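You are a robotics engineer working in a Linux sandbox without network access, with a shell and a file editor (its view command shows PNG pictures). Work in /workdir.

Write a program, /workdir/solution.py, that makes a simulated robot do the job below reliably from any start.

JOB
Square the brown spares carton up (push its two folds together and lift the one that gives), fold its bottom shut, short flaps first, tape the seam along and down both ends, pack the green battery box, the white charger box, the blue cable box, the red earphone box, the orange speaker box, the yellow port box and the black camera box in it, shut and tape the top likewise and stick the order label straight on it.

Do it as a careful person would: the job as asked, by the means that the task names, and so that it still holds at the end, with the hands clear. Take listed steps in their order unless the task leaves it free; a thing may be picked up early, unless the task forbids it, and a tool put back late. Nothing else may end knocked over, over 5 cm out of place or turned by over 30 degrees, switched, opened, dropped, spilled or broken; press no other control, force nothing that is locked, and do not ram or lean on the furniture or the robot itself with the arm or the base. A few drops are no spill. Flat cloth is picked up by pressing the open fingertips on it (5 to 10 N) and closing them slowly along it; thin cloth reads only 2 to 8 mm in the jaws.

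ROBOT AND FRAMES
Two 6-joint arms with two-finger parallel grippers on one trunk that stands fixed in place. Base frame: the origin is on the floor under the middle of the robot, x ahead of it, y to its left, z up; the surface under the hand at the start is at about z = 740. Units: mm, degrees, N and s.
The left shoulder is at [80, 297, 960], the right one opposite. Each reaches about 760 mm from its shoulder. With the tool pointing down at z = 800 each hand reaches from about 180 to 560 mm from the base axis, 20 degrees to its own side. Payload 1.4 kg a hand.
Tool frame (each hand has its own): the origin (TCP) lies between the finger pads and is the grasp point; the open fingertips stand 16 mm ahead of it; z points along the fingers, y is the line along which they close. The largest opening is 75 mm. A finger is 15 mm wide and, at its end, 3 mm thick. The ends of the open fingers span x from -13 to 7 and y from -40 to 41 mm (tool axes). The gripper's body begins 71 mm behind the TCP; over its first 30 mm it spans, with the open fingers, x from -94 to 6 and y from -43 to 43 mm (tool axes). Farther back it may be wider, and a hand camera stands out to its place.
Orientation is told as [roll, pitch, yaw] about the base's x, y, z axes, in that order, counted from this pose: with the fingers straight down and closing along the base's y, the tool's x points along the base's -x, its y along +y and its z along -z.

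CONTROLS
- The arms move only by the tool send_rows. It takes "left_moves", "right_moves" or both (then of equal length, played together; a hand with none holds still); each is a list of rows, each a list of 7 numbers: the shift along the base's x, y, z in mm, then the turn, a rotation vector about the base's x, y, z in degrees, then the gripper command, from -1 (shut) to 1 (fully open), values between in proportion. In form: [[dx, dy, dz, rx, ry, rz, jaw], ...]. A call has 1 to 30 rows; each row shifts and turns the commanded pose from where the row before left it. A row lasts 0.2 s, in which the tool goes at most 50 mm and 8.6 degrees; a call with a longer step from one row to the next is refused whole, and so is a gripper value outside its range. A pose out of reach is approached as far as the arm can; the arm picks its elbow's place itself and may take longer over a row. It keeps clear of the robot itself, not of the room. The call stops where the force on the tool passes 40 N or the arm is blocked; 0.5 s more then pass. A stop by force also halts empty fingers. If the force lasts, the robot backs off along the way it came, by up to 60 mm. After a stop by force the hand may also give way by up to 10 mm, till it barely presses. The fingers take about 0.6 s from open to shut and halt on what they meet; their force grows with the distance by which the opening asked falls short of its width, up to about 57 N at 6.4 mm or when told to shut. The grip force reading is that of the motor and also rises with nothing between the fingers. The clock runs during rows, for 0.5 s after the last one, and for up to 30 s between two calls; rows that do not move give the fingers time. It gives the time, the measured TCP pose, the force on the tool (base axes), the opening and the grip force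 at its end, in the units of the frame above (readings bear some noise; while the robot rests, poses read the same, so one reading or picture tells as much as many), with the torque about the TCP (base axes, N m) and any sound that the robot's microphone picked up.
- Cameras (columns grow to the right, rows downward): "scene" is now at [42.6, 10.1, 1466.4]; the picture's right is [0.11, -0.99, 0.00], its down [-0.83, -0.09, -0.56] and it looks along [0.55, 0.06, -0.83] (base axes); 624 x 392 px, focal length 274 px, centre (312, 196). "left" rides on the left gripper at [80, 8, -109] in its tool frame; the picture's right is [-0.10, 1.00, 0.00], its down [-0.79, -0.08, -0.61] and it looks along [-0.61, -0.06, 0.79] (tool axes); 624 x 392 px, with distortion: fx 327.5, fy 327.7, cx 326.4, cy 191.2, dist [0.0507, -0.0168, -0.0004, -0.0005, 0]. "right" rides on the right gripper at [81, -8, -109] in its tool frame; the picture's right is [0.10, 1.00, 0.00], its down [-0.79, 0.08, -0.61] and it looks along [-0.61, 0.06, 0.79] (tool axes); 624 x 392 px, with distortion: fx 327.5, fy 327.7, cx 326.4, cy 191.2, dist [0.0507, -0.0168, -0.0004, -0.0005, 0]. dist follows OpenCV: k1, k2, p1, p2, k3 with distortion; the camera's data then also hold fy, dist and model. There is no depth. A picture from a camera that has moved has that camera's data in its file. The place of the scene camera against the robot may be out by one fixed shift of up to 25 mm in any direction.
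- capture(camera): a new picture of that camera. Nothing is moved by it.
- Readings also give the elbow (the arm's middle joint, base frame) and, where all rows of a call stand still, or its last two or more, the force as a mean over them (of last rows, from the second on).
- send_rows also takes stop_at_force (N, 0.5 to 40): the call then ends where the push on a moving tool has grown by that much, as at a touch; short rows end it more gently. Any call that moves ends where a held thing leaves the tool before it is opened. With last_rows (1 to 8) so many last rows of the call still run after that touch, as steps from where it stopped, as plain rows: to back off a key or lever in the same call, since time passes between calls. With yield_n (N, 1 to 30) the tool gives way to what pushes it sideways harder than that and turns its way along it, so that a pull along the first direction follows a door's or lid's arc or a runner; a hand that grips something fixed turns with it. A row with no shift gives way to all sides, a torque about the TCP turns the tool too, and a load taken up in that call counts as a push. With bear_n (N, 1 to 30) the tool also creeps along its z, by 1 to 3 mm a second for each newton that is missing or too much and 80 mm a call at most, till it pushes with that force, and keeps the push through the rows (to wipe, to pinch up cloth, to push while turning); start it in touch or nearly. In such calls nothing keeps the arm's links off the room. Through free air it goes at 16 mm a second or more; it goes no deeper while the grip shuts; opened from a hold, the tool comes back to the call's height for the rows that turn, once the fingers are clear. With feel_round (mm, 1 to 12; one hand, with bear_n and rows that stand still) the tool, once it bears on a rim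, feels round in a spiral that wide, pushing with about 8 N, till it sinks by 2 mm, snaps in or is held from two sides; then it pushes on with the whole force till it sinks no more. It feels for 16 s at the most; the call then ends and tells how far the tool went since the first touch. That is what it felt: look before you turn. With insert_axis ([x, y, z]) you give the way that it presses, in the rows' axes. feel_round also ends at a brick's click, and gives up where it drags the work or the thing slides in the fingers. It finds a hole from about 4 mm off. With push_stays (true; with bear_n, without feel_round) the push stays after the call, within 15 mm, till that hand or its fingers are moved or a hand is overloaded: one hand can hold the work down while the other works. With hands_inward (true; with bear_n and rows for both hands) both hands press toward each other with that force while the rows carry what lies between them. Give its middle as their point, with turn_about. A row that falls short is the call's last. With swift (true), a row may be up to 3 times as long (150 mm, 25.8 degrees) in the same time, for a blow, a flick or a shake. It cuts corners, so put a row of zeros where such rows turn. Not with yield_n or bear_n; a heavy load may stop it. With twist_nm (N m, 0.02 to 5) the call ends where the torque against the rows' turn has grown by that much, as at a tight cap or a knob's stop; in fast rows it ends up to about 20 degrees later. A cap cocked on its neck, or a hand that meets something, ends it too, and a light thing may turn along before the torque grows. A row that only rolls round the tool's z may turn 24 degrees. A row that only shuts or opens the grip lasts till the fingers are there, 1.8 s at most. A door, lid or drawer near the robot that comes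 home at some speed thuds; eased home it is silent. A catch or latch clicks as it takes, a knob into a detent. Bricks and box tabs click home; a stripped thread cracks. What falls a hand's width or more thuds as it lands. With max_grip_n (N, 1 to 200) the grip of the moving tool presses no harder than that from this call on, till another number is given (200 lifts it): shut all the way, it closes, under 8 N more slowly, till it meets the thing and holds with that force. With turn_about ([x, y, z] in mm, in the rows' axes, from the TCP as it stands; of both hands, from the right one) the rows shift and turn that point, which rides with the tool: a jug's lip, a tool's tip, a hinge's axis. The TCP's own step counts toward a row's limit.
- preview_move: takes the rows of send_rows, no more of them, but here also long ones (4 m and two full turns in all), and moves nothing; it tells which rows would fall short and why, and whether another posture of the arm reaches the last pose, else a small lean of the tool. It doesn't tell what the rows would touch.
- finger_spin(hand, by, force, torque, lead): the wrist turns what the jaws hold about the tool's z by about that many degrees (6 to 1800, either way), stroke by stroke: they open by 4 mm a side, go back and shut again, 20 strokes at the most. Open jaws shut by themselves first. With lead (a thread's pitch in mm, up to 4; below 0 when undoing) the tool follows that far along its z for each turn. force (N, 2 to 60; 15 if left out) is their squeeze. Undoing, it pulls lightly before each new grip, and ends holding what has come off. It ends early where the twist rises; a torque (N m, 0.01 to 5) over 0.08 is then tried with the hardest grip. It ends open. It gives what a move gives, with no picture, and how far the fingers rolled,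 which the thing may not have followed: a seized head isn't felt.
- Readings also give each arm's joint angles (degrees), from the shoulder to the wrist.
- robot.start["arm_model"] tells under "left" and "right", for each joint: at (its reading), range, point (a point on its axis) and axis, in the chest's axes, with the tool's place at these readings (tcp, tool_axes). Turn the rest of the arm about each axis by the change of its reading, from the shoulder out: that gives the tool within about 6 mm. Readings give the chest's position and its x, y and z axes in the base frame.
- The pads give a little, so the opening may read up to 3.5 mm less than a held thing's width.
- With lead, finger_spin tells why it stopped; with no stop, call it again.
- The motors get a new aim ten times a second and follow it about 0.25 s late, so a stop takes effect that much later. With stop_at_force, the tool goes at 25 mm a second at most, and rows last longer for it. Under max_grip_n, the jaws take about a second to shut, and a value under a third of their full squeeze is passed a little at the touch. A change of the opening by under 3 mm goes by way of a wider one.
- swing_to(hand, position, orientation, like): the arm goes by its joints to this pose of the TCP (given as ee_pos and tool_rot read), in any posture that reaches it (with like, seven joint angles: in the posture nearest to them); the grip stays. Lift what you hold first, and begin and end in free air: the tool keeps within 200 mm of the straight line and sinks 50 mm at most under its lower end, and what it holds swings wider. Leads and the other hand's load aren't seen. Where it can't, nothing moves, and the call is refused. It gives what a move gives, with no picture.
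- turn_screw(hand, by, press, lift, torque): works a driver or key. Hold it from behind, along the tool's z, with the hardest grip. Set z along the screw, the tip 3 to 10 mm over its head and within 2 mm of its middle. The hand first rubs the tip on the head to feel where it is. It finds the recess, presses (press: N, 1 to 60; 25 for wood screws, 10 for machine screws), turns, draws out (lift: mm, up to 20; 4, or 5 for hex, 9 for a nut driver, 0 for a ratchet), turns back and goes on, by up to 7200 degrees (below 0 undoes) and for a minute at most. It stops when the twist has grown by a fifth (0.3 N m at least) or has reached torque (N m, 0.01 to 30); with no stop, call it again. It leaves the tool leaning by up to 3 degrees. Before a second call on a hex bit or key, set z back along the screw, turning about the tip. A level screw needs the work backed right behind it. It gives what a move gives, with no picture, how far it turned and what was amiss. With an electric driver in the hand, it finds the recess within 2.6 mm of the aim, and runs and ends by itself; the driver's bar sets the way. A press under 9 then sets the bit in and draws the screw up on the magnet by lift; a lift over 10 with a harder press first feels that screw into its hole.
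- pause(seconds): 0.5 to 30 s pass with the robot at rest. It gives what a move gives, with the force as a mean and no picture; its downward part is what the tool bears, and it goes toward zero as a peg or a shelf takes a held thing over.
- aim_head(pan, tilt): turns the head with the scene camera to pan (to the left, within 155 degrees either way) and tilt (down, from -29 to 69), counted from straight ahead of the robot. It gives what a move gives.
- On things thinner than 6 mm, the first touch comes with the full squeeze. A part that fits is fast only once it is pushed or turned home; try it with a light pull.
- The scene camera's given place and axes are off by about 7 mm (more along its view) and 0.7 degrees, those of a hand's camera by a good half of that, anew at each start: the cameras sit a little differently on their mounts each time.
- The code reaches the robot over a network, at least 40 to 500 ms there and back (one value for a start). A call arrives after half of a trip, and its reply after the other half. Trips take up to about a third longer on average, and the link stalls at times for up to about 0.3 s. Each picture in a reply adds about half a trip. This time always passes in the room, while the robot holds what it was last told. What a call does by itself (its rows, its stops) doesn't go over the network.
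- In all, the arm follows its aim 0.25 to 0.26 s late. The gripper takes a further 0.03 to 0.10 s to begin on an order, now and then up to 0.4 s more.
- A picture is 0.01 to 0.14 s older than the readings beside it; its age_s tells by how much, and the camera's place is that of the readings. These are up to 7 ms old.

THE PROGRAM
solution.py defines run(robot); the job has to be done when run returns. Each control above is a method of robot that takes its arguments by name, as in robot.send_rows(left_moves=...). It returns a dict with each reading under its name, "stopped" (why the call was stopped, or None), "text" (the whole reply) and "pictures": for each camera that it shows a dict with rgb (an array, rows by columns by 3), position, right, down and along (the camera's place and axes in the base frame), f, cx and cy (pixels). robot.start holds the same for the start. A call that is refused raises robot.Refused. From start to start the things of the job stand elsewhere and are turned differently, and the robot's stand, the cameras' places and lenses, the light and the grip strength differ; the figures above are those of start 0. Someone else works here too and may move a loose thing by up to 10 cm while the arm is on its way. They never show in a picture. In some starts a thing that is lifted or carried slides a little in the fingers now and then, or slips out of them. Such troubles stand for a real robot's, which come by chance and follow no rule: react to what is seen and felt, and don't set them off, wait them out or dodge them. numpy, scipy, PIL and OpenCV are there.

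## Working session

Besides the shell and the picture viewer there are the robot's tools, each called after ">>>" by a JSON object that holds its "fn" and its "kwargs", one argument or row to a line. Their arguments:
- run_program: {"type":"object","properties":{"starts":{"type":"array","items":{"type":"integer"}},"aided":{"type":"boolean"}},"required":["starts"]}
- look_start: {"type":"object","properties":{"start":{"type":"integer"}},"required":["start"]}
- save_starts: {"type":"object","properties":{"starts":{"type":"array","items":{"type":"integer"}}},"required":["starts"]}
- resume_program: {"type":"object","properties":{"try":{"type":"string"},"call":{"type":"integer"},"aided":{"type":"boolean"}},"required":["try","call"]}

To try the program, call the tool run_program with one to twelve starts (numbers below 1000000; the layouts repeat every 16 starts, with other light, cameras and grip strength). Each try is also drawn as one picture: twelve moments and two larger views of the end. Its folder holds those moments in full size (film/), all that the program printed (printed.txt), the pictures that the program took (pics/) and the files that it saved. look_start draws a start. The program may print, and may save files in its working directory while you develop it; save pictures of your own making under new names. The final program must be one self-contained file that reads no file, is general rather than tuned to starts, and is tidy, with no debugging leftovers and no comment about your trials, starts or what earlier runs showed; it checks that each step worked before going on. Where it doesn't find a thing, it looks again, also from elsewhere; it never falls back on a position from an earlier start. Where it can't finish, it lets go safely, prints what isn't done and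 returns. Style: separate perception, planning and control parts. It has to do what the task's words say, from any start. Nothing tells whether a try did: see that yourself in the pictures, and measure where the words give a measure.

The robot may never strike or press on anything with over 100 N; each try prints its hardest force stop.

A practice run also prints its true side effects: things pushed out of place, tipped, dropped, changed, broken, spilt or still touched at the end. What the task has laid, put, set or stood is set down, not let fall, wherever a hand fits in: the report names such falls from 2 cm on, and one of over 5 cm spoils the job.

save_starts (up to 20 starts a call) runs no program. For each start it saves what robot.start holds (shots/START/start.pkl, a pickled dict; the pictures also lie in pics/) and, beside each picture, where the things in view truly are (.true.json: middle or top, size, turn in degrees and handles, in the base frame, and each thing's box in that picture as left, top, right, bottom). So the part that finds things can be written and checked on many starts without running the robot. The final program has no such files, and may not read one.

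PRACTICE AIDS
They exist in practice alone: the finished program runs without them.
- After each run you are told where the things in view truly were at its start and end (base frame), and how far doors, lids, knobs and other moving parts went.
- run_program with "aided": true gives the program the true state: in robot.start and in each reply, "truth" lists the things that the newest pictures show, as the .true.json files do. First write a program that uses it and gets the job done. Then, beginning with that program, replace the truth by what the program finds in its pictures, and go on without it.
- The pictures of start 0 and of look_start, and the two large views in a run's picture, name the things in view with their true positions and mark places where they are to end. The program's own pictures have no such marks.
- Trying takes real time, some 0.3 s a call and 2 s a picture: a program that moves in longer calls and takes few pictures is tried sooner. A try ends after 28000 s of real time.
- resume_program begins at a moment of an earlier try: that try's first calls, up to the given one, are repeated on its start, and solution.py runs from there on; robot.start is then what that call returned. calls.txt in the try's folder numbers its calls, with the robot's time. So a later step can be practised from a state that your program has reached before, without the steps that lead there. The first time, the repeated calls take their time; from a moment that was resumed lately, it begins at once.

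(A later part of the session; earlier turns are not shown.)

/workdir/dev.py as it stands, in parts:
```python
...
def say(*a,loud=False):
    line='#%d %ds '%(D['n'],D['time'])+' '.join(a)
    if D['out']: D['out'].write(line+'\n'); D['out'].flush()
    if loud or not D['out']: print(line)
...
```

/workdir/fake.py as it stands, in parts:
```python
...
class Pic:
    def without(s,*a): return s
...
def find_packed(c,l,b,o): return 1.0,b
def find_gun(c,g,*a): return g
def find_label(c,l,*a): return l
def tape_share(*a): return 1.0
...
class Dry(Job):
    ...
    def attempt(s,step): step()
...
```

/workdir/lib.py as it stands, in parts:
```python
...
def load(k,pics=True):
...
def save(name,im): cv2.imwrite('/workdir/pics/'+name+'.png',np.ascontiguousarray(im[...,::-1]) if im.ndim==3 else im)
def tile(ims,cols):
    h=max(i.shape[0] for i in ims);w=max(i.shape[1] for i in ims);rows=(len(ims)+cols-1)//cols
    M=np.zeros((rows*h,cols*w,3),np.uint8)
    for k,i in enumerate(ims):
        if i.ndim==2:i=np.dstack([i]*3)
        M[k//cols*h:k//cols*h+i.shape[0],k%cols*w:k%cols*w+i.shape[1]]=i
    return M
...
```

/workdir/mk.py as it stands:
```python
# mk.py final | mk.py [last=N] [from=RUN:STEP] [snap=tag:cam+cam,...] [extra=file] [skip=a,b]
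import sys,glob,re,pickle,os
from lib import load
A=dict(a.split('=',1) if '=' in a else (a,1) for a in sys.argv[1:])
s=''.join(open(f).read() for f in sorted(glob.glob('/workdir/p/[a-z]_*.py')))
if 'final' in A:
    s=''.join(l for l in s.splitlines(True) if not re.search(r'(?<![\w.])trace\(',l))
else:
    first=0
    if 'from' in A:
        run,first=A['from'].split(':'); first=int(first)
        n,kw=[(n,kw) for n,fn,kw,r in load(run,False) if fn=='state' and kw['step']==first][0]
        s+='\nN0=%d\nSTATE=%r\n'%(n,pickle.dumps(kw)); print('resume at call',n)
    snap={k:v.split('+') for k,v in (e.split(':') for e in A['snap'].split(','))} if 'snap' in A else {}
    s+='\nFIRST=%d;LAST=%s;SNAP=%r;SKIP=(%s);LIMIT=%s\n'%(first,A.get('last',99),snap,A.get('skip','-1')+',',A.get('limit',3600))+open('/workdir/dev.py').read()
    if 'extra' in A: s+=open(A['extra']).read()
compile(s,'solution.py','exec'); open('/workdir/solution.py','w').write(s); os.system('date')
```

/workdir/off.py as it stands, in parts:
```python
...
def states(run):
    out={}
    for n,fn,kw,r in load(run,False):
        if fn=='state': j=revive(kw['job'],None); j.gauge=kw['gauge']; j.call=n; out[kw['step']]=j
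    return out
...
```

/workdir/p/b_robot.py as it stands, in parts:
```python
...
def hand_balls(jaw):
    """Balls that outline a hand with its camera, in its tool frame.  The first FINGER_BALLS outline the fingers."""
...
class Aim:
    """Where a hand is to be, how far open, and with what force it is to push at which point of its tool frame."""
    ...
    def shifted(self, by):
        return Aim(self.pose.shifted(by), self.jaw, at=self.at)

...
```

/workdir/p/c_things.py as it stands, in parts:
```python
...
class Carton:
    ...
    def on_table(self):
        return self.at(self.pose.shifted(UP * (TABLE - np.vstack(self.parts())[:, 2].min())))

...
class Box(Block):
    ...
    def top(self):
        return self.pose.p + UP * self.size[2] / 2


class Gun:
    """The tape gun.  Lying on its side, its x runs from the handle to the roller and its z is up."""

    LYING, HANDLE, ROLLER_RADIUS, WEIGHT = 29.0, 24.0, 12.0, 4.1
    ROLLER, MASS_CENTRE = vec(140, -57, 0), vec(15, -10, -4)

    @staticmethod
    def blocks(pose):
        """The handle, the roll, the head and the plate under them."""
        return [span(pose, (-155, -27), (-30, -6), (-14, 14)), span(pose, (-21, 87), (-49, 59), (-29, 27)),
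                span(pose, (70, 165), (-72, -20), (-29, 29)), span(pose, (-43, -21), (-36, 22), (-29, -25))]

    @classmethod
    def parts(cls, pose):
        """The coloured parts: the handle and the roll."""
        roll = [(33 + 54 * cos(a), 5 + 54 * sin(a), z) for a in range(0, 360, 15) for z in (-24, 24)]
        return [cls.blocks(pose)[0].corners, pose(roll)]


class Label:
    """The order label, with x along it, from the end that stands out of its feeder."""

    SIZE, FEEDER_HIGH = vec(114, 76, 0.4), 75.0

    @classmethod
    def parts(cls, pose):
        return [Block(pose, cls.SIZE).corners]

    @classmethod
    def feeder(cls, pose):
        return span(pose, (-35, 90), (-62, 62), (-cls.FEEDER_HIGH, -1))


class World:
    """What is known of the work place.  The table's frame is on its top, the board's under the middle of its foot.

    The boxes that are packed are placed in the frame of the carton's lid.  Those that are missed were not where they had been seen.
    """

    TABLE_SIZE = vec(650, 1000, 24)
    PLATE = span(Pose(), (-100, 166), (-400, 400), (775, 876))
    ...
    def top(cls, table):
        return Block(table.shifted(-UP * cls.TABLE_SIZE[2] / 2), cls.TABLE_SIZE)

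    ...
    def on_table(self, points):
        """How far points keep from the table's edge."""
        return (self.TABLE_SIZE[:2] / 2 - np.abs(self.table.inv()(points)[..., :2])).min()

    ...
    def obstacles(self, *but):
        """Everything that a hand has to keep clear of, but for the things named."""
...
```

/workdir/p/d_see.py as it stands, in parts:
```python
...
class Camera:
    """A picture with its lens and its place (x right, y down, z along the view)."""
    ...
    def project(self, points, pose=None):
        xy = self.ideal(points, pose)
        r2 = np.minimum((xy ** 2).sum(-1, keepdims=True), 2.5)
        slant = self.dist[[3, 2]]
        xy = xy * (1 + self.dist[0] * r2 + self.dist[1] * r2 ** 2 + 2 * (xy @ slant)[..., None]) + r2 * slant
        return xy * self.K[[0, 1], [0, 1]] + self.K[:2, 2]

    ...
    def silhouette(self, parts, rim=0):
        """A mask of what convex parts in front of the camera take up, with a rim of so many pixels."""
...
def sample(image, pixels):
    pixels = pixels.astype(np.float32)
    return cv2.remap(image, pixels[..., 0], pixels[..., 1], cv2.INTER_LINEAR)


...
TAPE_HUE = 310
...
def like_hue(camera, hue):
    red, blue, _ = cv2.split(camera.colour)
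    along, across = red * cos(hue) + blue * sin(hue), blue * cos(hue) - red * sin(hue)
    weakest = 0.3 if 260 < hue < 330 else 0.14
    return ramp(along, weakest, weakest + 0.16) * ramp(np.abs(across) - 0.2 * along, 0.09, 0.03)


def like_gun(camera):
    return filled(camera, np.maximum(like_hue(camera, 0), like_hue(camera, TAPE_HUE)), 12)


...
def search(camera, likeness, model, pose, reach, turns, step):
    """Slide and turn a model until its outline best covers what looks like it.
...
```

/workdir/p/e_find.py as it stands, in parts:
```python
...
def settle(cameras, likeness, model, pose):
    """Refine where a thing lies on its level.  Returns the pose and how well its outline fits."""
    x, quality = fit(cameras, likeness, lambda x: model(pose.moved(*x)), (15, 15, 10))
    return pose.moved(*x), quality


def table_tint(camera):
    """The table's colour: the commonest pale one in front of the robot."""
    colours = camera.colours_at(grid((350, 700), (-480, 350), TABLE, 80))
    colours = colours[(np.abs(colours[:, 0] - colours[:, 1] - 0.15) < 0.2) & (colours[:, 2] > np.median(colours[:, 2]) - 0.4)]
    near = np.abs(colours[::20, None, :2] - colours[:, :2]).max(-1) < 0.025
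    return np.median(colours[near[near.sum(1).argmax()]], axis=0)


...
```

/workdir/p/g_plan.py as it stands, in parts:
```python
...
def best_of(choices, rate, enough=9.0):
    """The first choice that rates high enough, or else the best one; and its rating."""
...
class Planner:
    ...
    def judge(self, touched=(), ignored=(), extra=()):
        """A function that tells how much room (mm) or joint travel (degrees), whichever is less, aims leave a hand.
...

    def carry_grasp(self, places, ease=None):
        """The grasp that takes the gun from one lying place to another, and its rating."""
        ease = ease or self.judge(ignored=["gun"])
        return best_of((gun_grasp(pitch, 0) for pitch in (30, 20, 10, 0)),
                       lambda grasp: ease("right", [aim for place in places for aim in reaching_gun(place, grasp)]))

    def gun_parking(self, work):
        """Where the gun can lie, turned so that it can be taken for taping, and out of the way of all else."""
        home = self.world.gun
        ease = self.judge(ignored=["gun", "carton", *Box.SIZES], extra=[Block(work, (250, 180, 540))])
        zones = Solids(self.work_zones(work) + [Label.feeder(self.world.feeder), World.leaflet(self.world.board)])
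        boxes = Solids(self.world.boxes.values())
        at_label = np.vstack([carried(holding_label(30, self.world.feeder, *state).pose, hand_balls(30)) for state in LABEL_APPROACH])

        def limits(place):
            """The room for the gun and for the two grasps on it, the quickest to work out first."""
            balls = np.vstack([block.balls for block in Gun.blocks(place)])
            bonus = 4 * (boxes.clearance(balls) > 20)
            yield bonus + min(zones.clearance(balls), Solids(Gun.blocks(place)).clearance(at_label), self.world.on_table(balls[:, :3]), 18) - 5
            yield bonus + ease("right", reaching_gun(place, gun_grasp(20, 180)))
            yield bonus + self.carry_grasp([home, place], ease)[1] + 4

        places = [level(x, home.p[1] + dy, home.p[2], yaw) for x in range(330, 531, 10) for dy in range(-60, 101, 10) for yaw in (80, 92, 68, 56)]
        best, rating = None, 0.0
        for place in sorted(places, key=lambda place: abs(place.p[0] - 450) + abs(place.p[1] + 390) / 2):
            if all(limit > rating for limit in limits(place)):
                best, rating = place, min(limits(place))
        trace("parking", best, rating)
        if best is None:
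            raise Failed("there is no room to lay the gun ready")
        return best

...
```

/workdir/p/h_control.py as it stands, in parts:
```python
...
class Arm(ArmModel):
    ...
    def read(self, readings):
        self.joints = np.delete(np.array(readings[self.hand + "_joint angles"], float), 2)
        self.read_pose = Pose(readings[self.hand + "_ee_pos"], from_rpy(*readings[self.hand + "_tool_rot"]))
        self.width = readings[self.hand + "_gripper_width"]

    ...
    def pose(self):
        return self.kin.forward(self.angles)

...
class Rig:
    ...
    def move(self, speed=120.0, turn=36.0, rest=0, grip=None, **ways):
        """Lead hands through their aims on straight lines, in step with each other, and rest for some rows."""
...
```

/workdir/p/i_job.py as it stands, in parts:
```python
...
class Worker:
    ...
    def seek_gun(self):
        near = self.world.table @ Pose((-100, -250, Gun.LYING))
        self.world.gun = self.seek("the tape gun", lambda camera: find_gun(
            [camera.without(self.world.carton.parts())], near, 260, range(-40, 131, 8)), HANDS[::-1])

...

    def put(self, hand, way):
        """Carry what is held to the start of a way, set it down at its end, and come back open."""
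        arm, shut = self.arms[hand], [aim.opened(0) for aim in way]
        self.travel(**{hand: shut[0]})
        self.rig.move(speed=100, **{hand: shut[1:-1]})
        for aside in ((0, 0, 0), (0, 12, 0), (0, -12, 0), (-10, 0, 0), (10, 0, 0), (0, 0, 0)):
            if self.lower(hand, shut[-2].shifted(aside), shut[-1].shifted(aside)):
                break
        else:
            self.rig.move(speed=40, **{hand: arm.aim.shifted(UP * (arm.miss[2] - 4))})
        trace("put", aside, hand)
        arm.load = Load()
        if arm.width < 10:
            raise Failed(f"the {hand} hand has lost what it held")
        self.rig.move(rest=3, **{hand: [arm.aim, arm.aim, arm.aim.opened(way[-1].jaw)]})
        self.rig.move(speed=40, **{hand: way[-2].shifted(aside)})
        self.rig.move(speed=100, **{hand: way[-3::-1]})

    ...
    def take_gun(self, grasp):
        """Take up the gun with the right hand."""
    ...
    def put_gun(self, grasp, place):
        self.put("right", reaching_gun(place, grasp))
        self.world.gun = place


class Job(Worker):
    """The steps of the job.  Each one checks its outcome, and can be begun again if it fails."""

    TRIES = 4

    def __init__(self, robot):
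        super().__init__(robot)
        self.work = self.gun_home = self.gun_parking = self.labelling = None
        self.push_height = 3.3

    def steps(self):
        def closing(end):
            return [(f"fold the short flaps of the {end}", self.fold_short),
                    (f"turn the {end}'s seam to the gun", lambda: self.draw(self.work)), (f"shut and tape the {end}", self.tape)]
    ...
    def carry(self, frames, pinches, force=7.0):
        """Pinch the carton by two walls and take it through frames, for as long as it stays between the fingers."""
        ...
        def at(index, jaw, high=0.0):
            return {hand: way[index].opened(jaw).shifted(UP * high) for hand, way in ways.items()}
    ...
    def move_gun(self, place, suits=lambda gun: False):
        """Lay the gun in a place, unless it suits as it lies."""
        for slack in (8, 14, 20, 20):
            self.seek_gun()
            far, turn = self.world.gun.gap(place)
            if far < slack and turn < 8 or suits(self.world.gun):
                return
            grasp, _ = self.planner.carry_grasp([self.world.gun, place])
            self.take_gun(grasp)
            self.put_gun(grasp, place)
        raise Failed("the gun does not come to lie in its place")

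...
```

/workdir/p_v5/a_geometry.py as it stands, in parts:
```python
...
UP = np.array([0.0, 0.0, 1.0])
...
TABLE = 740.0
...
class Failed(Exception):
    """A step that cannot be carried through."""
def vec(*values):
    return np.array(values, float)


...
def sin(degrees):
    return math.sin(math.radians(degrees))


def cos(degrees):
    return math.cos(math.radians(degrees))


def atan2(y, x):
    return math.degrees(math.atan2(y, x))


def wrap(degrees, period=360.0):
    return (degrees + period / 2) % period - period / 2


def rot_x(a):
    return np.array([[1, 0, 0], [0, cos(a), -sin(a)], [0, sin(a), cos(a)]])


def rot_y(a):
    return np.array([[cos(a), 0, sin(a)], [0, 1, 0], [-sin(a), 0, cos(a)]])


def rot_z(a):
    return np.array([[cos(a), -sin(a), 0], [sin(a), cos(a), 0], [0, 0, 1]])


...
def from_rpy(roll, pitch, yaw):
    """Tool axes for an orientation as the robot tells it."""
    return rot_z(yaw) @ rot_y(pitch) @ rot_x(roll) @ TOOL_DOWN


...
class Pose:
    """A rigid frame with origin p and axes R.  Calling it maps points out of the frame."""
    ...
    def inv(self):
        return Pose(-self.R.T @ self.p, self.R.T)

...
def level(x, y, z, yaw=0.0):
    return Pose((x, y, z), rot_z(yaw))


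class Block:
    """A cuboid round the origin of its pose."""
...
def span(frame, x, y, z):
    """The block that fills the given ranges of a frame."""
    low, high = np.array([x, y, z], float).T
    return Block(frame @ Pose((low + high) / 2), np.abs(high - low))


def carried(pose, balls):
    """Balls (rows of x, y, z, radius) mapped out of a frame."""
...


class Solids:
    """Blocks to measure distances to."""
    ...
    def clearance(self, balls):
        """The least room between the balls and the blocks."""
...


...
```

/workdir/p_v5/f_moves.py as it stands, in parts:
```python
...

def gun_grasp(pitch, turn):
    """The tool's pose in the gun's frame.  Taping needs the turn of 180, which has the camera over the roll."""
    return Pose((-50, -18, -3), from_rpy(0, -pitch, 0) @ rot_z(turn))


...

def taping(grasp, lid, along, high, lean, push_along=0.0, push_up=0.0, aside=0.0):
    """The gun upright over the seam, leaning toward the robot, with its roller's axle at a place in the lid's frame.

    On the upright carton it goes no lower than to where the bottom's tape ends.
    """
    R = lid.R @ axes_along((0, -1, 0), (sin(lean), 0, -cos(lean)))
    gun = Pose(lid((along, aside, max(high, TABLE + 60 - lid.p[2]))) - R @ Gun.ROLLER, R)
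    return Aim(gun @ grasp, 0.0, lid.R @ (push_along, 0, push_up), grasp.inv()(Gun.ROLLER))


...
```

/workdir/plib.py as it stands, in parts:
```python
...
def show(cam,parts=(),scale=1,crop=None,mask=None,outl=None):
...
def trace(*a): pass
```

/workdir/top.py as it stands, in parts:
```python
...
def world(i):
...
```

View /workdir/pics/o.png

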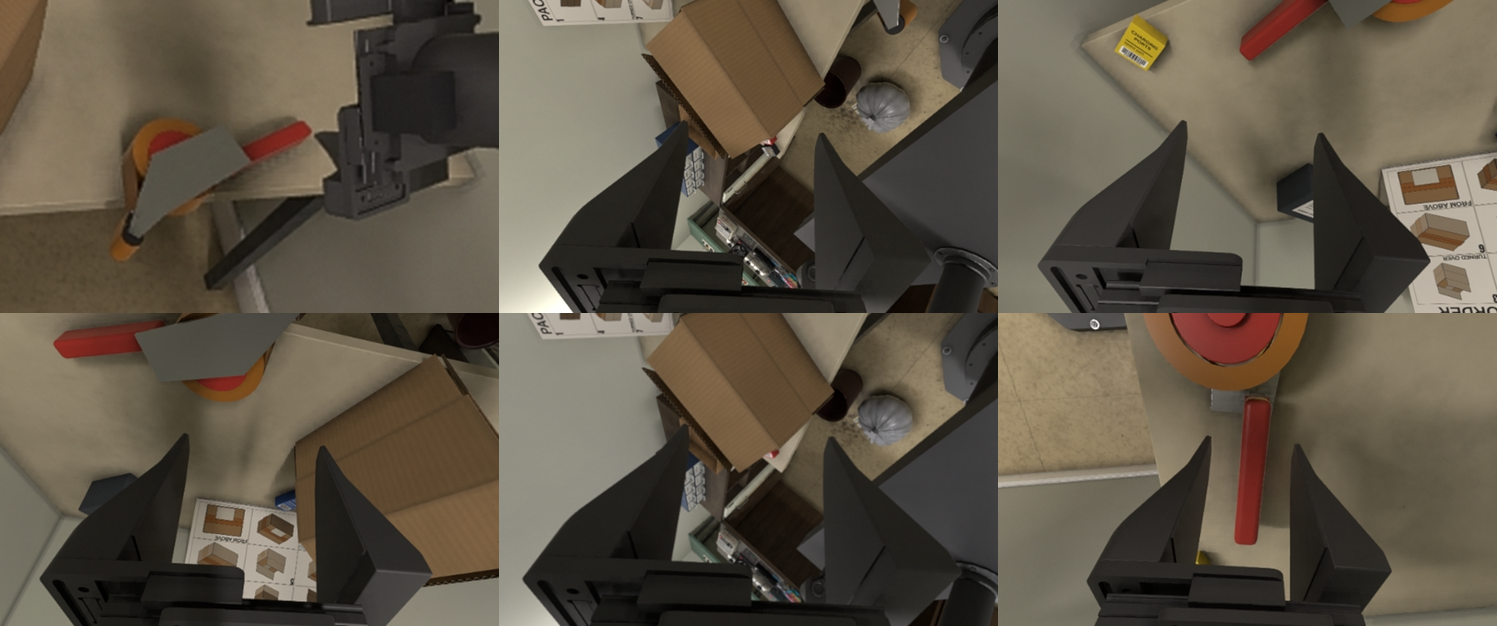

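```bash
cd /workdir; cat plib.py; cat > raw.py <<'E'
from plib import *
import json
from PIL import Image
def rawcam(path,tint=None):
    j=json.load(open(path+'.json')); j['rgb']=np.array(Image.open(path+'.png').convert('RGB')); c=Camera(j)
    c.tint=table_tint(c) if tint is None else tint
    return c
def flat(c,P,z,sc=3):
    X,Y=np.meshgrid(np.arange(-180,190,1/sc),np.arange(90,-100,-1/sc))
    im=np.ascontiguousarray(sample(c.rgb,c.project(P(np.dstack([X,Y,0*X+z])))).astype(np.uint8))
    for x in range(-150,190,50): cv2.line(im,((x+180)*sc,0),((x+180)*sc,999),(0,200,200),1); cv2.putText(im,str(x),((x+180)*sc,12),0,.4,(255,255,0),1)
    for y in range(-50,90,50): cv2.line(im,(0,(90-y)*sc),(2000,(90-y)*sc),(0,200,200),1); cv2.putText(im,str(y),(0,(90-y)*sc),0,.4,(255,255,0),1)
    return im
E
cat > g1.py <<'E'
from raw import *
import lib
P=Pose((380,-339,767),rot_z(111)@rot_x(180))
ims=[flat(rawcam('runs/084_start231/pics/'+n),P,-29,2) for n in('262_scene','270_right')]
lib.save('o',lib.tile(ims,2))
E
OMP_NUM_THREADS=1 timeout 100 python3 g1.py
```

```text
import pickle, glob, cv2, numpy as np, time
np.set_printoptions(precision=1,suppress=True,linewidth=200)
for _f in sorted(glob.glob('/workdir/p/[a-z]_*.py')): exec(compile(open(_f).read(),_f,'exec'))
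from lib import rundir,load,save,tile,truth,shot,shot_truth
def tagged(run):
    out=[];tag=None
    for n,fn,kw,r in load(run):
        if fn=='note': tag=kw.get('k')
        elif fn=='capture':
            for c,p in r['pictures'].items(): r['n']=n; out.append((tag,c,Camera(p),r)); tag=None
    return out
def show(cam,parts=(),scale=1,crop=None,mask=None,outl=None):
    im=255*(cam.rgb/255)**.75
    if mask is not None: im=im*.5+np.dstack([mask*0,mask,mask])*120
    im=im*(0.6+0.4*cam.free[...,None]); im=cv2.resize(im.astype(np.uint8),None,fx=scale,fy=scale,interpolation=cv2.INTER_CUBIC if scale>1 else cv2.INTER_AREA)
    if len(parts):
        e,s=Outline.rim_points(cam,parts); c=np.vstack(parts)
        for u in cam.project(c[e[:,0]]+s[:,None]*(c[e[:,1]]-c[e[:,0]])):
            if abs(u).max()<2000: cv2.circle(im,tuple(np.int32(((u+.5)*scale-.5)*16)),12,(255,0,255),-1,cv2.LINE_AA,4)
    if crop is not None: c=np.int32(np.array(crop)*scale); im=im[max(c[1],0):c[3],max(c[0],0):c[2]]
    return np.ascontiguousarray(im)
def trace(*a): pass
```

View /workdir/pics/o.png

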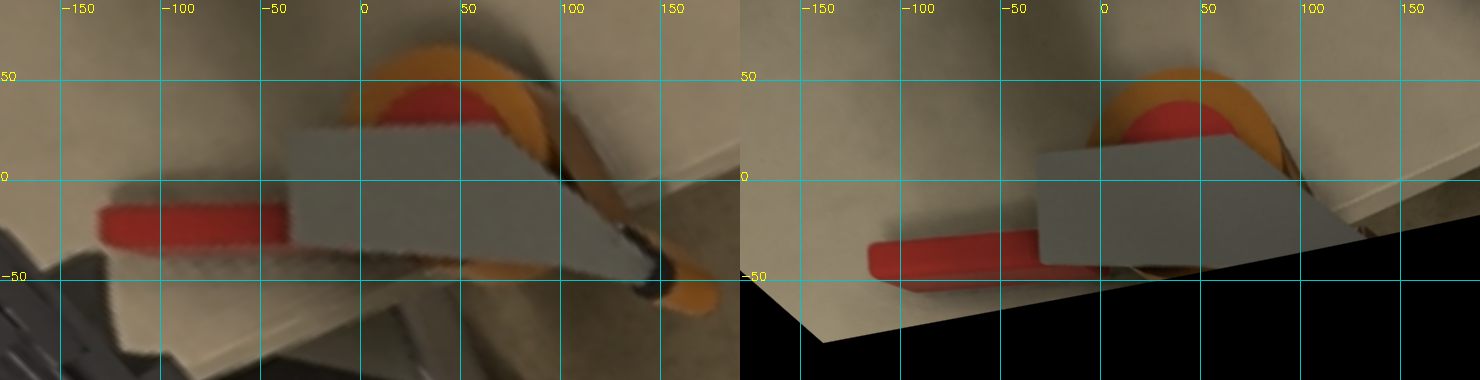

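```bash
cd /workdir; rm -rf p_v2; cp -r p p_v2; cat ed.py; grep -n "Gun.LYING\|find_gun\|Gun.parts\|Gun.HANDLE" p/*.py fake.py | cut -c1-140; cat > e1.py <<'E'
import re
def sub(f,a,b):
    s=open('p/'+f).read(); assert s.count(a)==1,(f,a,s.count(a)); open('p/'+f,'w').write(s.replace(a,b))
def cut(f,a,b,new):
    s=open('p/'+f).read(); i=s.index(a); j=s.index(b,i); open('p/'+f,'w').write(s[:i]+new+s[j:])
cut('c_things.py','class Gun:','class Label:','''class Gun:
    """The tape gun.  Lying on its plate, its x runs from the handle to the roller and its z is up.

    Out of a slip it may come to rest tipped about its x: on the rim of its roll, on its roller, or with the plate on top.
    """

    TILTS = (0, -90, 90, 180)
    HANDLE, ROLLER_RADIUS, WEIGHT = vec(128, 24, 28), 12.0, 4.1
    ROLLER, ROLL, MASS_CENTRE = vec(140, -57, 0), vec(33, 5, 0), vec(15, -10, -4)
    PLATE = np.array([(x, y, z) for x, y in ((-43, -36), (-43, 21), (62, 21), (142, -48), (136, -60)) for z in (-29, -25)], float)

    @classmethod
    def blocks(cls, pose):
        """The handle, the roll, the head and the plate under them."""
        return [Block(pose @ Pose((-91, -18, 0)), cls.HANDLE), span(pose, (-21, 87), (-49, 59), (-29, 27)),
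                span(pose, (70, 165), (-72, -20), (-29, 29)), span(pose, (-43, -21), (-36, 22), (-29, -25))]

    @staticmethod
    def wheel(middle, radius, faces):
        return middle + [(radius * cos(a), radius * sin(a), z) for a in range(0, 360, 15) for z in faces]

    @classmethod
    def parts(cls, pose):
        """The coloured parts: the handle and the roll."""
        return [cls.blocks(pose)[0].corners, pose(cls.wheel(cls.ROLL, 54, (-24, 24)))]

    @classmethod
    def parts_beside_plate(cls, pose):
        handle, roll = cls.parts(Pose())
        return [pose(np.minimum(handle, (-43, 99, 99))), pose(roll[roll[:, 1] > 18])]

    @classmethod
    @lru_cache(maxsize=None)
    def settled(cls, tilt):
        """Its pose on the table at a tilt, in a level frame on the floor under it."""
        hull = np.vstack([*cls.parts(Pose()), cls.PLATE, cls.wheel(cls.ROLL, 38, [27]), cls.wheel(cls.ROLLER, cls.ROLLER_RADIUS, (-26, 26))])
        turns = (rot_y(slope) @ rot_x(tilt) for slope in range(-25, 26))
        return min((Pose(UP * (TABLE - (hull @ R[2]).min()), R) for R in turns), key=lambda pose: pose(cls.MASS_CENTRE)[2])

    @staticmethod
    def tilt(pose):
        """The nearest of TILTS."""
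        return (90 * round(atan2(*pose.R[2, 1:]) / 90) + 90) % 360 - 90


''')
cut('e_find.py','def find_gun(','def find_label(','''def gun_masks(camera, gun):
    """Where a picture would show a gun's red handle, its red hub and its tape; and the plate, if it is in front of them."""
    eye = gun.inv()(camera.pose.p)
    hubs = [gun(Gun.wheel(Gun.ROLL, 38, [face])) for face in (-25, 25) if eye[2] / face > 1]
    cover = [gun(Gun.PLATE)] if eye[2] < -25 else []
    handle, roll, hub, plate = (camera.silhouette(parts) for parts in (*([part] for part in Gun.parts(gun)), hubs, cover))
    handle, roll = (handle, roll * (1 - handle)) if eye[0] < 0 else (handle * (1 - roll), roll)
    return [mask * (1 - plate) for mask in (handle, roll * hub, roll * (1 - hub))], cover


def find_gun(cameras, near, reach, turns):
    """The gun on the table, or None.  Its colours tell on which side it rests, and a fair share of its handle has to show."""
    maps = [like_gun(camera) for camera in cameras]
    colours = [[like_hue(camera, hue) for hue in (0, 0, TAPE_HUE)] for camera in cameras]

    def borne_out(gun):
        """How many square cm show in the right colour, less those that do not."""
        return sum((mask * camera.free * (2 * seen - 1)).sum() * (camera.pose.inv()(gun.p)[2] / camera.K[0, 0] / 10) ** 2
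                   for camera, shown in zip(cameras, colours) for mask, seen in zip(gun_masks(camera, gun)[0], shown))

    def handle_shown(gun):
        masks = [gun_masks(camera, gun)[0][0] for camera in cameras]
        return max((mask * shown[0]).sum() / max(mask.sum(), 100) for mask, shown in zip(masks, colours))

    def at_tilt(tilt):
        start, model = level(*near.p[:2], 0, near.yaw) @ Gun.settled(tilt), Gun.parts_beside_plate if tilt == 180 else Gun.parts
        score, gun = max((search(camera, seen, model, start, reach, [turn], 4) for camera, seen in zip(cameras, maps) for turn in turns),
                         key=lambda found: found[0] + 0.2 * handle_shown(found[1]) + borne_out(found[1]) / 100)
        return (*settle([camera.without(gun_masks(camera, gun)[1]) for camera in cameras], like_gun, Gun.parts, gun), score)
    tried = [at_tilt(tilt) for tilt in Gun.TILTS]
    gun, quality, score = max(tried, key=lambda found: borne_out(found[0]))
    trace("gun", len(cameras), score, quality, handle_shown(gun), gun, Gun.tilt(gun), [(borne_out(g), q) for g, q, _ in tried])
    return gun if score > 0.25 and quality > 0.4 and handle_shown(gun) > 0.2 else None


''')
E
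python3 e1.py
cat > g2.py <<'E'
from raw import *
import plib
def tr(tag,*a):
    if tag=='gun': print('  %.2f q%.2f h%.2f'%a[1:4],a[4].p,'%.0f'%a[4].yaw,a[5],' '.join('%.0f/%.2f'%e for e in a[6]),end=' ')
plib.trace=tr
for t in (0,-90,90,180,-100,-25): P=Gun.settled(t); print(t,P.p,P.R[2]*57,Gun.tilt(P))
for n in ('215/pics/201_scene','215/pics/219_scene','215/pics/238_scene','215/pics/308_scene','215/pics/164_scene','231/pics/262_scene','231/pics/242_scene'):
    c=rawcam('runs/084_start'+n); t=time.time(); g=find_gun([c],level(480,-350,0),260,range(0,360,8)); print(n,g is not None,'%.1fs'%(time.time()-t))
E
OMP_NUM_THREADS=1 timeout 200 python3 g2.py
```

```text
def sub(f,a,b,n=1):
    f=[g for g in __import__('glob').glob('/workdir/p/'+f+'_*.py')][0] if len(f)==1 else f
    s=open(f).read(); assert s.count(a)==n,(f,a[:60],s.count(a)); open(f,'w').write(s.replace(a,b))
def cut(f,a,b,new):
    """replace from the start of a up to (not including) b"""
    f=[g for g in __import__('glob').glob('/workdir/p/'+f+'_*.py')][0] if len(f)==1 else f
    s=open(f).read(); assert s.count(a)==1,(f,a[:60],s.count(a)); i=s.index(a); j=s.index(b,i+len(a)) if b else len(s); open(f,'w').write(s[:i]+new+s[j:])
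p/e_find.py:100:def find_gun(cameras, near, reach, turns):
p/e_find.py:105:        masks = [camera.silhouette(Gun.parts(gun)[:1]) for camera in cameras]
p/e_find.py:107:    score, gun = max((search(camera, seen, Gun.parts, near, reach, [turn], 4) for camera, seen in zip(cameras, maps) for tur
p/e_find.py:109:    gun, quality = settle(cameras, like_gun, Gun.parts, gun)
p/e_find.py:151:    camera = camera.without([block.corners for block in known] + Label.parts(world.feeder) + world.carton.parts() + Gun.part
p/i_job.py:142:        near = self.world.table @ Pose((-100, -250, Gun.LYING))
p/i_job.py:143:        self.world.gun = self.seek("the tape gun", lambda camera: find_gun(
p/i_job.py:255:        gun = find_gun(cameras, self.world.gun, 20, (-4, 0, 4))
p/i_job.py:260:        self.take("right", reaching_gun(gun, grasp), [Gun.HANDLE - 2], gun_load(grasp), self.FULL_GRIP)
fake.py:26:def find_gun(c,g,*a): return g
0 [  0.   0. 769.] [ 0.  0. 57.] 0
-90 [  0.    0.  787.4] [ 19.5 -53.6   0. ] -90
90 [  0.    0.  791.4] [ 6.9 56.6  0. ] 90
180 [  0.   0. 767.] [  0.   0. -57.] 180
-100 [  0.    0.  790.3] [ 19.5 -52.7  -9.3] -90
-25 [  0.    0.  782.1] [  9.9 -23.7  50.9] 0
  0.80 q0.64 h0.83 [ 455.  -408.5  787.4] 59 -90 18/0.62 101/0.64 54/0.43 15/0.51 215/pics/201_scene True 1.1s
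  0.82 q0.81 h0.80 [ 487.4 -404.1  787.4] 63 -90 11/0.69 96/0.81 52/0.52 19/0.54 215/pics/219_scene True 1.1s
  0.82 q0.82 h0.83 [ 497.5 -400.9  787.4] 64 -90 16/0.70 96/0.82 51/0.52 21/0.50 215/pics/238_scene True 1.0s
  0.84 q0.82 h0.84 [ 547.8 -384.   787.4] 72 -90 11/0.63 104/0.82 56/0.54 20/0.54 215/pics/308_scene True 1.0s
  0.84 q0.96 h0.86 [ 459.  -402.6  769. ] 81 0 117/0.96 28/0.59 25/0.62 38/0.84 215/pics/164_scene True 1.1s
  0.36 q0.77 h0.77 [ 385.7 -330.9  767. ] 108 180 -64/0.33 -52/0.27 -22/0.44 22/0.77 231/pics/262_scene True 1.1s
  0.85 q0.91 h0.89 [ 439.9 -388.1  769. ] 82 0 123/0.91 28/0.53 28/0.52 45/0.80 231/pics/242_scene True 1.1s
```

```bash
cd /workdir; cat > g3.py <<'E'
from raw import *
ims=[]
for n,crop in (('231/pics/262_scene',(370,170,500,280)),('215/pics/219_scene',(380,120,510,230))):
    c=rawcam('runs/084_start'+n); g=find_gun([c],level(480,-350,0),260,range(0,360,8))
    ims+=[show(c,Gun.parts(g)+[g(Gun.PLATE)],3,crop),show(c,[g(Gun.PLATE)],3,crop,like_hue(c,0)),show(c,Gun.parts_beside_plate(g),3,crop,like_hue(c,310)),show(c,(),3,crop,like_gun(c))]
save('o',tile(ims,4))
E
OMP_NUM_THREADS=1 timeout 200 python3 g3.py
```

```text
(no output)
```

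View /workdir/pics/o.png

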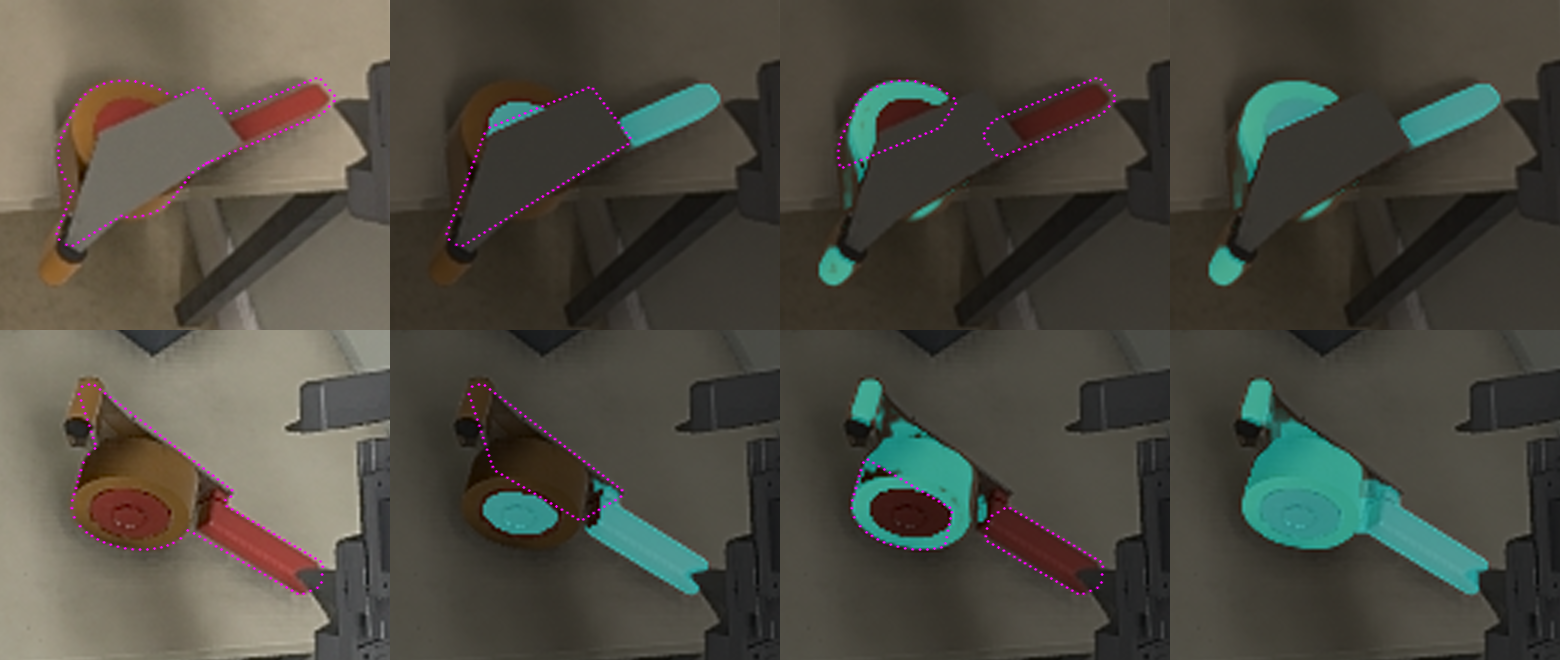

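```bash
cd /workdir; cat > e1.py <<'E'
from ed import *
sub('c','''    TILTS = (0, -90, 90, 180)
''','''    # For each of these tilts: the one at which it is let go to roll it back, and the one that it then comes to rest at.
    ROLLED_BACK = {-90: (-28, 0), 90: (28, 0), 180: (-96, -90)}
''')
cut('c','''    @classmethod
    @lru_cache(maxsize=None)
    def settled''','class Label:','''    @classmethod
    @lru_cache(maxsize=None)
    def settled(cls, tilt, slopes=range(-25, 26)):
        """Its pose on the table at a tilt and the slope that has it lowest, in a level frame on the floor under it."""
        hull = np.vstack([*cls.parts(Pose()), cls.PLATE, cls.wheel(cls.ROLL, 38, [27]), cls.wheel(cls.ROLLER, cls.ROLLER_RADIUS, (-26, 26))])
        turns = (rot_y(slope) @ rot_x(tilt) for slope in slopes)
        return min((Pose(UP * (TABLE - (hull @ R[2]).min()), R) for R in turns), key=lambda pose: pose(cls.MASS_CENTRE)[2])

    @staticmethod
    def tilt(pose):
        """To the nearest quarter turn."""
        return (90 * round(atan2(*pose.R[2, 1:]) / 90) + 90) % 360 - 90


''')
sub('c','np.minimum(handle, (-43, 99, 99))), pose(roll[roll[:, 1] > 18])','np.minimum(handle, (-58, 99, 99))), pose(roll[roll[:, 1] > 25])')
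sub('e','''        score, gun = max((search(camera, seen, model, start, reach, [turn], 4) for camera, seen in zip(cameras, maps) for turn in turns),
                         key=lambda found: found[0] + 0.2 * handle_shown(found[1]) + borne_out(found[1]) / 100)
        return (*settle([camera.without(gun_masks(camera, gun)[1]) for camera in cameras], like_gun, Gun.parts, gun), score)
    tried = [at_tilt(tilt) for tilt in Gun.TILTS]
    gun, quality, score = max(tried, key=lambda found: borne_out(found[0]))
    trace("gun", len(cameras), score, quality, handle_shown(gun), gun, Gun.tilt(gun), [(borne_out(g), q) for g, q, _ in tried])
    return gun if score > 0.25 and''','''        _, gun = max((search(camera, seen, model, start, reach, [turn], 4) for camera, seen in zip(cameras, maps) for turn in turns),
                     key=lambda found: found[0] + 0.2 * handle_shown(found[1]) + borne_out(found[1]) / 100)
        return settle([camera.without(gun_masks(camera, gun)[1]) for camera in cameras], like_gun, Gun.parts, gun)
    tried = [at_tilt(tilt) for tilt in (0, *Gun.ROLLED_BACK)]
    gun, quality = max(tried, key=lambda found: borne_out(found[0]))
    trace("gun", len(cameras), borne_out(gun), quality, handle_shown(gun), gun, Gun.tilt(gun), [(borne_out(g), q) for g, q in tried])
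    return gun if borne_out(gun) > 8 and''')
cut('f','def gun_grasp(','def taping(','''def gun_grasp(pitch, turn, tilt=0, back=50):
    """The tool's pose in the frame of a gun that rests at a tilt.  Taping needs the turn of 180, which has the camera over the roll."""
    return Pose((-back, -18, 0), rot_x(-tilt)) @ Pose((0, 0, -3), from_rpy(0, -pitch, 0) @ rot_z(turn))


def reaching_gun(gun, grasp, jaw=48):
    """The aims well over the gun's handle, just over it and round it."""
    return [Aim((gun @ grasp).shifted(UP * high), jaw) for high in (90, 38, 0)]


def leaning_gun(frame, tilt, grasp):
    """The way down that stands the gun on edge over a frame, and the way out from under its handle."""
    down = reaching_gun(frame @ Gun.settled(tilt, (0,)), grasp, 66)
    balls = carried(down[-1].pose, hand_balls(66))
    low = down[-1].shifted(-UP * np.clip((balls[:, 2] - balls[:, 3]).min() - TABLE - 9, 0, 18))
    out = -frame.R[:, 1] * np.sign(frame.R[:, 1] @ low.pose.R[:, 2])
    return down, [low.shifted(out * far + UP * high) for far, high in ((15, 0), (70, 0), (80, 80))]


''')
cut('g','    def carry_grasp(','    def gun_parking(','''    def carry_grasp(self, places, ease=None, turns=(0,)):
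        """The grasp that takes the gun from one lying place to another, and its rating."""
        ease = ease or self.judge(ignored=["gun"])
        return best_of((gun_grasp(pitch, turn) for turn in turns for pitch in (30, 20, 10, 0)),
                       lambda grasp: ease("right", [aim for place in places for aim in reaching_gun(place, grasp)]))

    def gun_rolling(self):
        """The grasp on the tipped gun and the level frame over which there is room to roll it back."""
        gun, ease = self.world.gun, self.judge(ignored=["gun"])
        lean, then = Gun.ROLLED_BACK[Gun.tilt(gun)]
        body, others = Solids(Gun.blocks(Pose())[1:]), Solids(self.world.obstacles("gun", "table"))

        def grasps_on(pose):
            for back, turn, pitch in itertools.product((58, 70), (180, 0), (20, 0, 35, -20)):
                grasp = gun_grasp(pitch, turn, Gun.tilt(pose), back)
                if body.clearance(carried(grasp, hand_balls(48))) > 5 and ease("right", reaching_gun(pose, grasp)) > 1:
                    yield grasp

        def roomy(frame):
            after = frame @ Gun.settled(then)
            balls = np.vstack([block.balls for block in Gun.blocks(after)])
            return min(others.clearance(balls), self.world.on_table(balls[:, :3])) > 25 and any(grasps_on(after))

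        def rated(choice):
            down, out = leaning_gun(choice[1], lean, choice[0])
            return ease("right", down + out)

        frames = [level(x, y, 0, yaw) for x in range(330, 631, 30) for y in range(-500, -169, 30) for yaw in range(-180, 180, 15)]
        frames.sort(key=lambda frame: np.linalg.norm(frame.p[:2] - (480, -330)) + abs(wrap(frame.yaw - gun.yaw)) / 2)
        grasps = list(grasps_on(gun))
        choice, rating = best_of(((grasp, frame) for frame in frames if grasps and roomy(frame) for grasp in grasps), rated, 6.0)
        trace("rolling", len(grasps), rating, choice, choice and choice[0].R[:, 0] * 57)
        if rating < 0:
            raise Failed("there is no room to roll the gun back")
        return choice

''')
sub('i','''        near = self.world.table @ Pose((-100, -250, Gun.LYING))''','''        near = self.world.table @ Pose((-100, -250, 0))''')
sub('i','range(-40, 131, 8)','range(0, 360, 8)')
sub('i','''[Gun.HANDLE - 2], gun_load''','''[abs(grasp.R[:, 1] @ Gun.HANDLE) - 2], gun_load''')
sub('i','''    def put(self, hand, way):
        """Carry what is held to the start of a way, set it down at its end, and come back open."""''','''    def put(self, hand, way, out=None):
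        """Carry what is held to the start of a way, set it down at its end, and come out open, or back the same way."""''')
sub('i','''        self.rig.move(speed=40, **{hand: way[-2].shifted(aside)})
        self.rig.move(speed=100, **{hand: way[-3::-1]})''','''        out = out or way[-2::-1]
        self.rig.move(speed=40, **{hand: out[0].shifted(aside)})
        self.rig.move(speed=100, **{hand: out[1:]})''')
sub('i','''        self.world.gun = place

''','''        self.world.gun = place

    def lay_gun_flat(self):
        """Find the gun.  If it is tipped, roll it back on to its plate, a quarter turn at a time."""
        for _ in range(5):
            self.seek_gun()
            if Gun.tilt(self.world.gun) == 0:
                return
            lean, then = Gun.ROLLED_BACK[Gun.tilt(self.world.gun)]
            grasp, frame = self.planner.gun_rolling()
            self.take_gun(grasp)
            self.put("right", *leaning_gun(frame, lean, grasp))
            self.world.gun = frame @ Gun.settled(then)
        raise Failed("the gun does not come to lie flat")

''')
sub('i','''        for slack in (8, 14, 20, 20):
            self.seek_gun()
''','''        for slack in (8, 14, 20, 20, 20):
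            self.lay_gun_flat()
''')
sub('i','''            grasp, _ = self.planner.carry_grasp([self.world.gun, place])
            self.take_gun(grasp)
            self.put_gun(grasp, place)
''','''            carries = ((*self.planner.carry_grasp([self.world.gun, stop], turns=[turn]), stop)
                       for stop in (place, self.gun_parking) for turn in (0, 180))
            grasp, _, stop = best_of(carries, lambda carry: carry[1], -4.0)[0]
            self.take_gun(grasp)
            self.put_gun(grasp, stop)
''')
sub('g','''def carry_grasp(self, places, ease=None, turns=(0,)):''','''def carry_grasp(self, places, ease=None, turn=0):''')
sub('g','''gun_grasp(pitch, turn) for turn in turns for pitch''','''gun_grasp(pitch, turn) for pitch''')
sub('i','turns=[turn]','turn=turn')
sub('i','''"""Lay the gun in a place, unless it suits as it lies."""''','''"""Lay the gun in a place, unless it suits as it lies.  If no one grasp gets it there, it goes by way of its parking."""''')
sub('i','TRIES = 4','TRIES = 6')
E
PYTHONPATH=. python3 e1.py; cat > g4.py <<'E'
from off import *
import plib,sys
def tr(tag,*a):
    if tag=='rolling': print('n%d r%.0f'%a[:2],end=' ')
plib.trace=tr
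rng=np.random.default_rng(1)
for d in sorted(glob.glob('runs/081_start*'))[:int(sys.argv[1])]:
    j=states('81_'+d.split('start')[1])[7]
    print(d[-3:],j.world.table.p[:2],j.gun_parking.p[:2])
    for tilt in (-90,90,180):
        print('  ',tilt,end=': ')
        for k in range(3):
            p=j.gun_parking; j.world.gun=level(*(p.p[:2]+rng.uniform(-40,40,2)),0,p.yaw+rng.uniform(-40,40))@Gun.settled(tilt)
            t=time.time()
            try: g,f=j.planner.gun_rolling(); print('%d,%d/%d b%d'%(*f.p[:2],f.yaw,-g.p[0]),end=' ')
            except Failed: print('FAIL',end=' ')
            print('%.0fs'%(time.time()-t),end=' | ')
        print()
E
OMP_NUM_THREADS=1 timeout 500 python3 g4.py 5
```

```text
100 [ 524.5 -131.9] [ 380.  -372.7]
   -90: n5 r19 480,-350/-105 b58 0s | n4 r19 480,-350/-105 b58 0s | n4 r19 480,-350/-105 b58 0s | 
   90: n3 r25 450,-350/105 b58 0s | n3 r25 450,-350/105 b58 0s | n2 r25 450,-350/105 b58 0s | 
   180: n5 r8 450,-470/-135 b58 1s | n5 r8 450,-470/-135 b58 1s | n7 r8 450,-470/-135 b58 1s | 
103 [ 675.2 -183.6] [ 450.  -392.6]
   -90: n2 r11 510,-320/-75 b58 0s | n2 r11 510,-320/-75 b58 0s | n2 r11 510,-320/-75 b58 0s | 
   90: n4 r17 480,-350/75 b70 0s | n2 r27 480,-320/119 b58 0s | n2 r27 480,-320/119 b58 0s | 
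   180: n4 r10 480,-380/-119 b58 0s | n6 r7 450,-350/-105 b58 0s | n3 r7 600,-350/-59 b70 1s | 
110 [521.8 -81.7] [ 360.  -343.1]
   -90: n2 r14 480,-320/-119 b58 0s | n5 r20 480,-350/-29 b70 0s | n2 r14 480,-320/-119 b58 0s | 
   90: n4 r19 480,-350/90 b58 0s | n2 r19 480,-350/90 b58 0s | n2 r19 480,-350/90 b58 0s | 
   180: n4 r0 390,-410/-165 b70 1s | n5 r0 390,-410/-165 b70 2s | n6 r0 390,-410/-165 b70 2s | 
111 [573.6 -84.7] [ 450. -353.]
   -90: n5 r12 480,-350/-105 b58 0s | n2 r8 480,-350/-119 b58 0s | n3 r12 480,-350/-105 b58 0s | 
   90: n2 r16 480,-350/90 b58 0s | n2 r16 480,-350/90 b58 0s | n2 r16 480,-350/90 b58 0s | 
   180: n5 r6 420,-440/-180 b70 1s | n5 r6 420,-440/-180 b70 1s | n6 r6 420,-440/-180 b70 1s | 
112 [626.7 -84.7] [ 450.  -353.3]
   -90: n3 r17 480,-350/-105 b58 0s | n2 r12 480,-350/-119 b58 0s | n2 r12 480,-350/-119 b58 0s | 
   90: n2 r18 480,-350/90 b58 0s | n3 r18 480,-350/90 b58 0s | n2 r18 480,-350/90 b58 0s | 
   180: n4 r6 480,-410/-135 b70 1s | n3 r6 480,-410/-135 b70 1s | n5 r6 480,-410/-135 b70 1s | 
```

```bash
cd /workdir; cat > x1.py <<'E'
def upset(job,tilt,lean,then):
    job.seek_gun()
    if Gun.tilt(job.world.gun)!=tilt: say('upset: not at',str(tilt),loud=True); return
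    keep=Gun.ROLLED_BACK; Gun.ROLLED_BACK={tilt:(lean,then)}
    try: grasp,frame=job.planner.gun_rolling()
    finally: Gun.ROLLED_BACK=keep
    job.take_gun(grasp); job.put('right',*leaning_gun(frame,lean,grasp)); job.world.gun=frame@Gun.settled(then)
def after(job):
    for seq in ([(0,-84,-90)],[(0,-84,-90),(-90,-152,180)],[(0,84,90)]):
        for s in seq: job.attempt(partial(upset,job,*s))
        say('UPSET',str(seq[-1][-1]),loud=True)
        job.attempt(partial(job.move_gun,job.gun_parking)); say('RIGHTED',loud=True)
    job.attempt(job.tape); say('TAPED',loud=True)
E
python3 mk.py last=6 extra=x1.py limit=1200 snap=put:scene
```

```text
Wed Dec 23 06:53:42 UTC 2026
```

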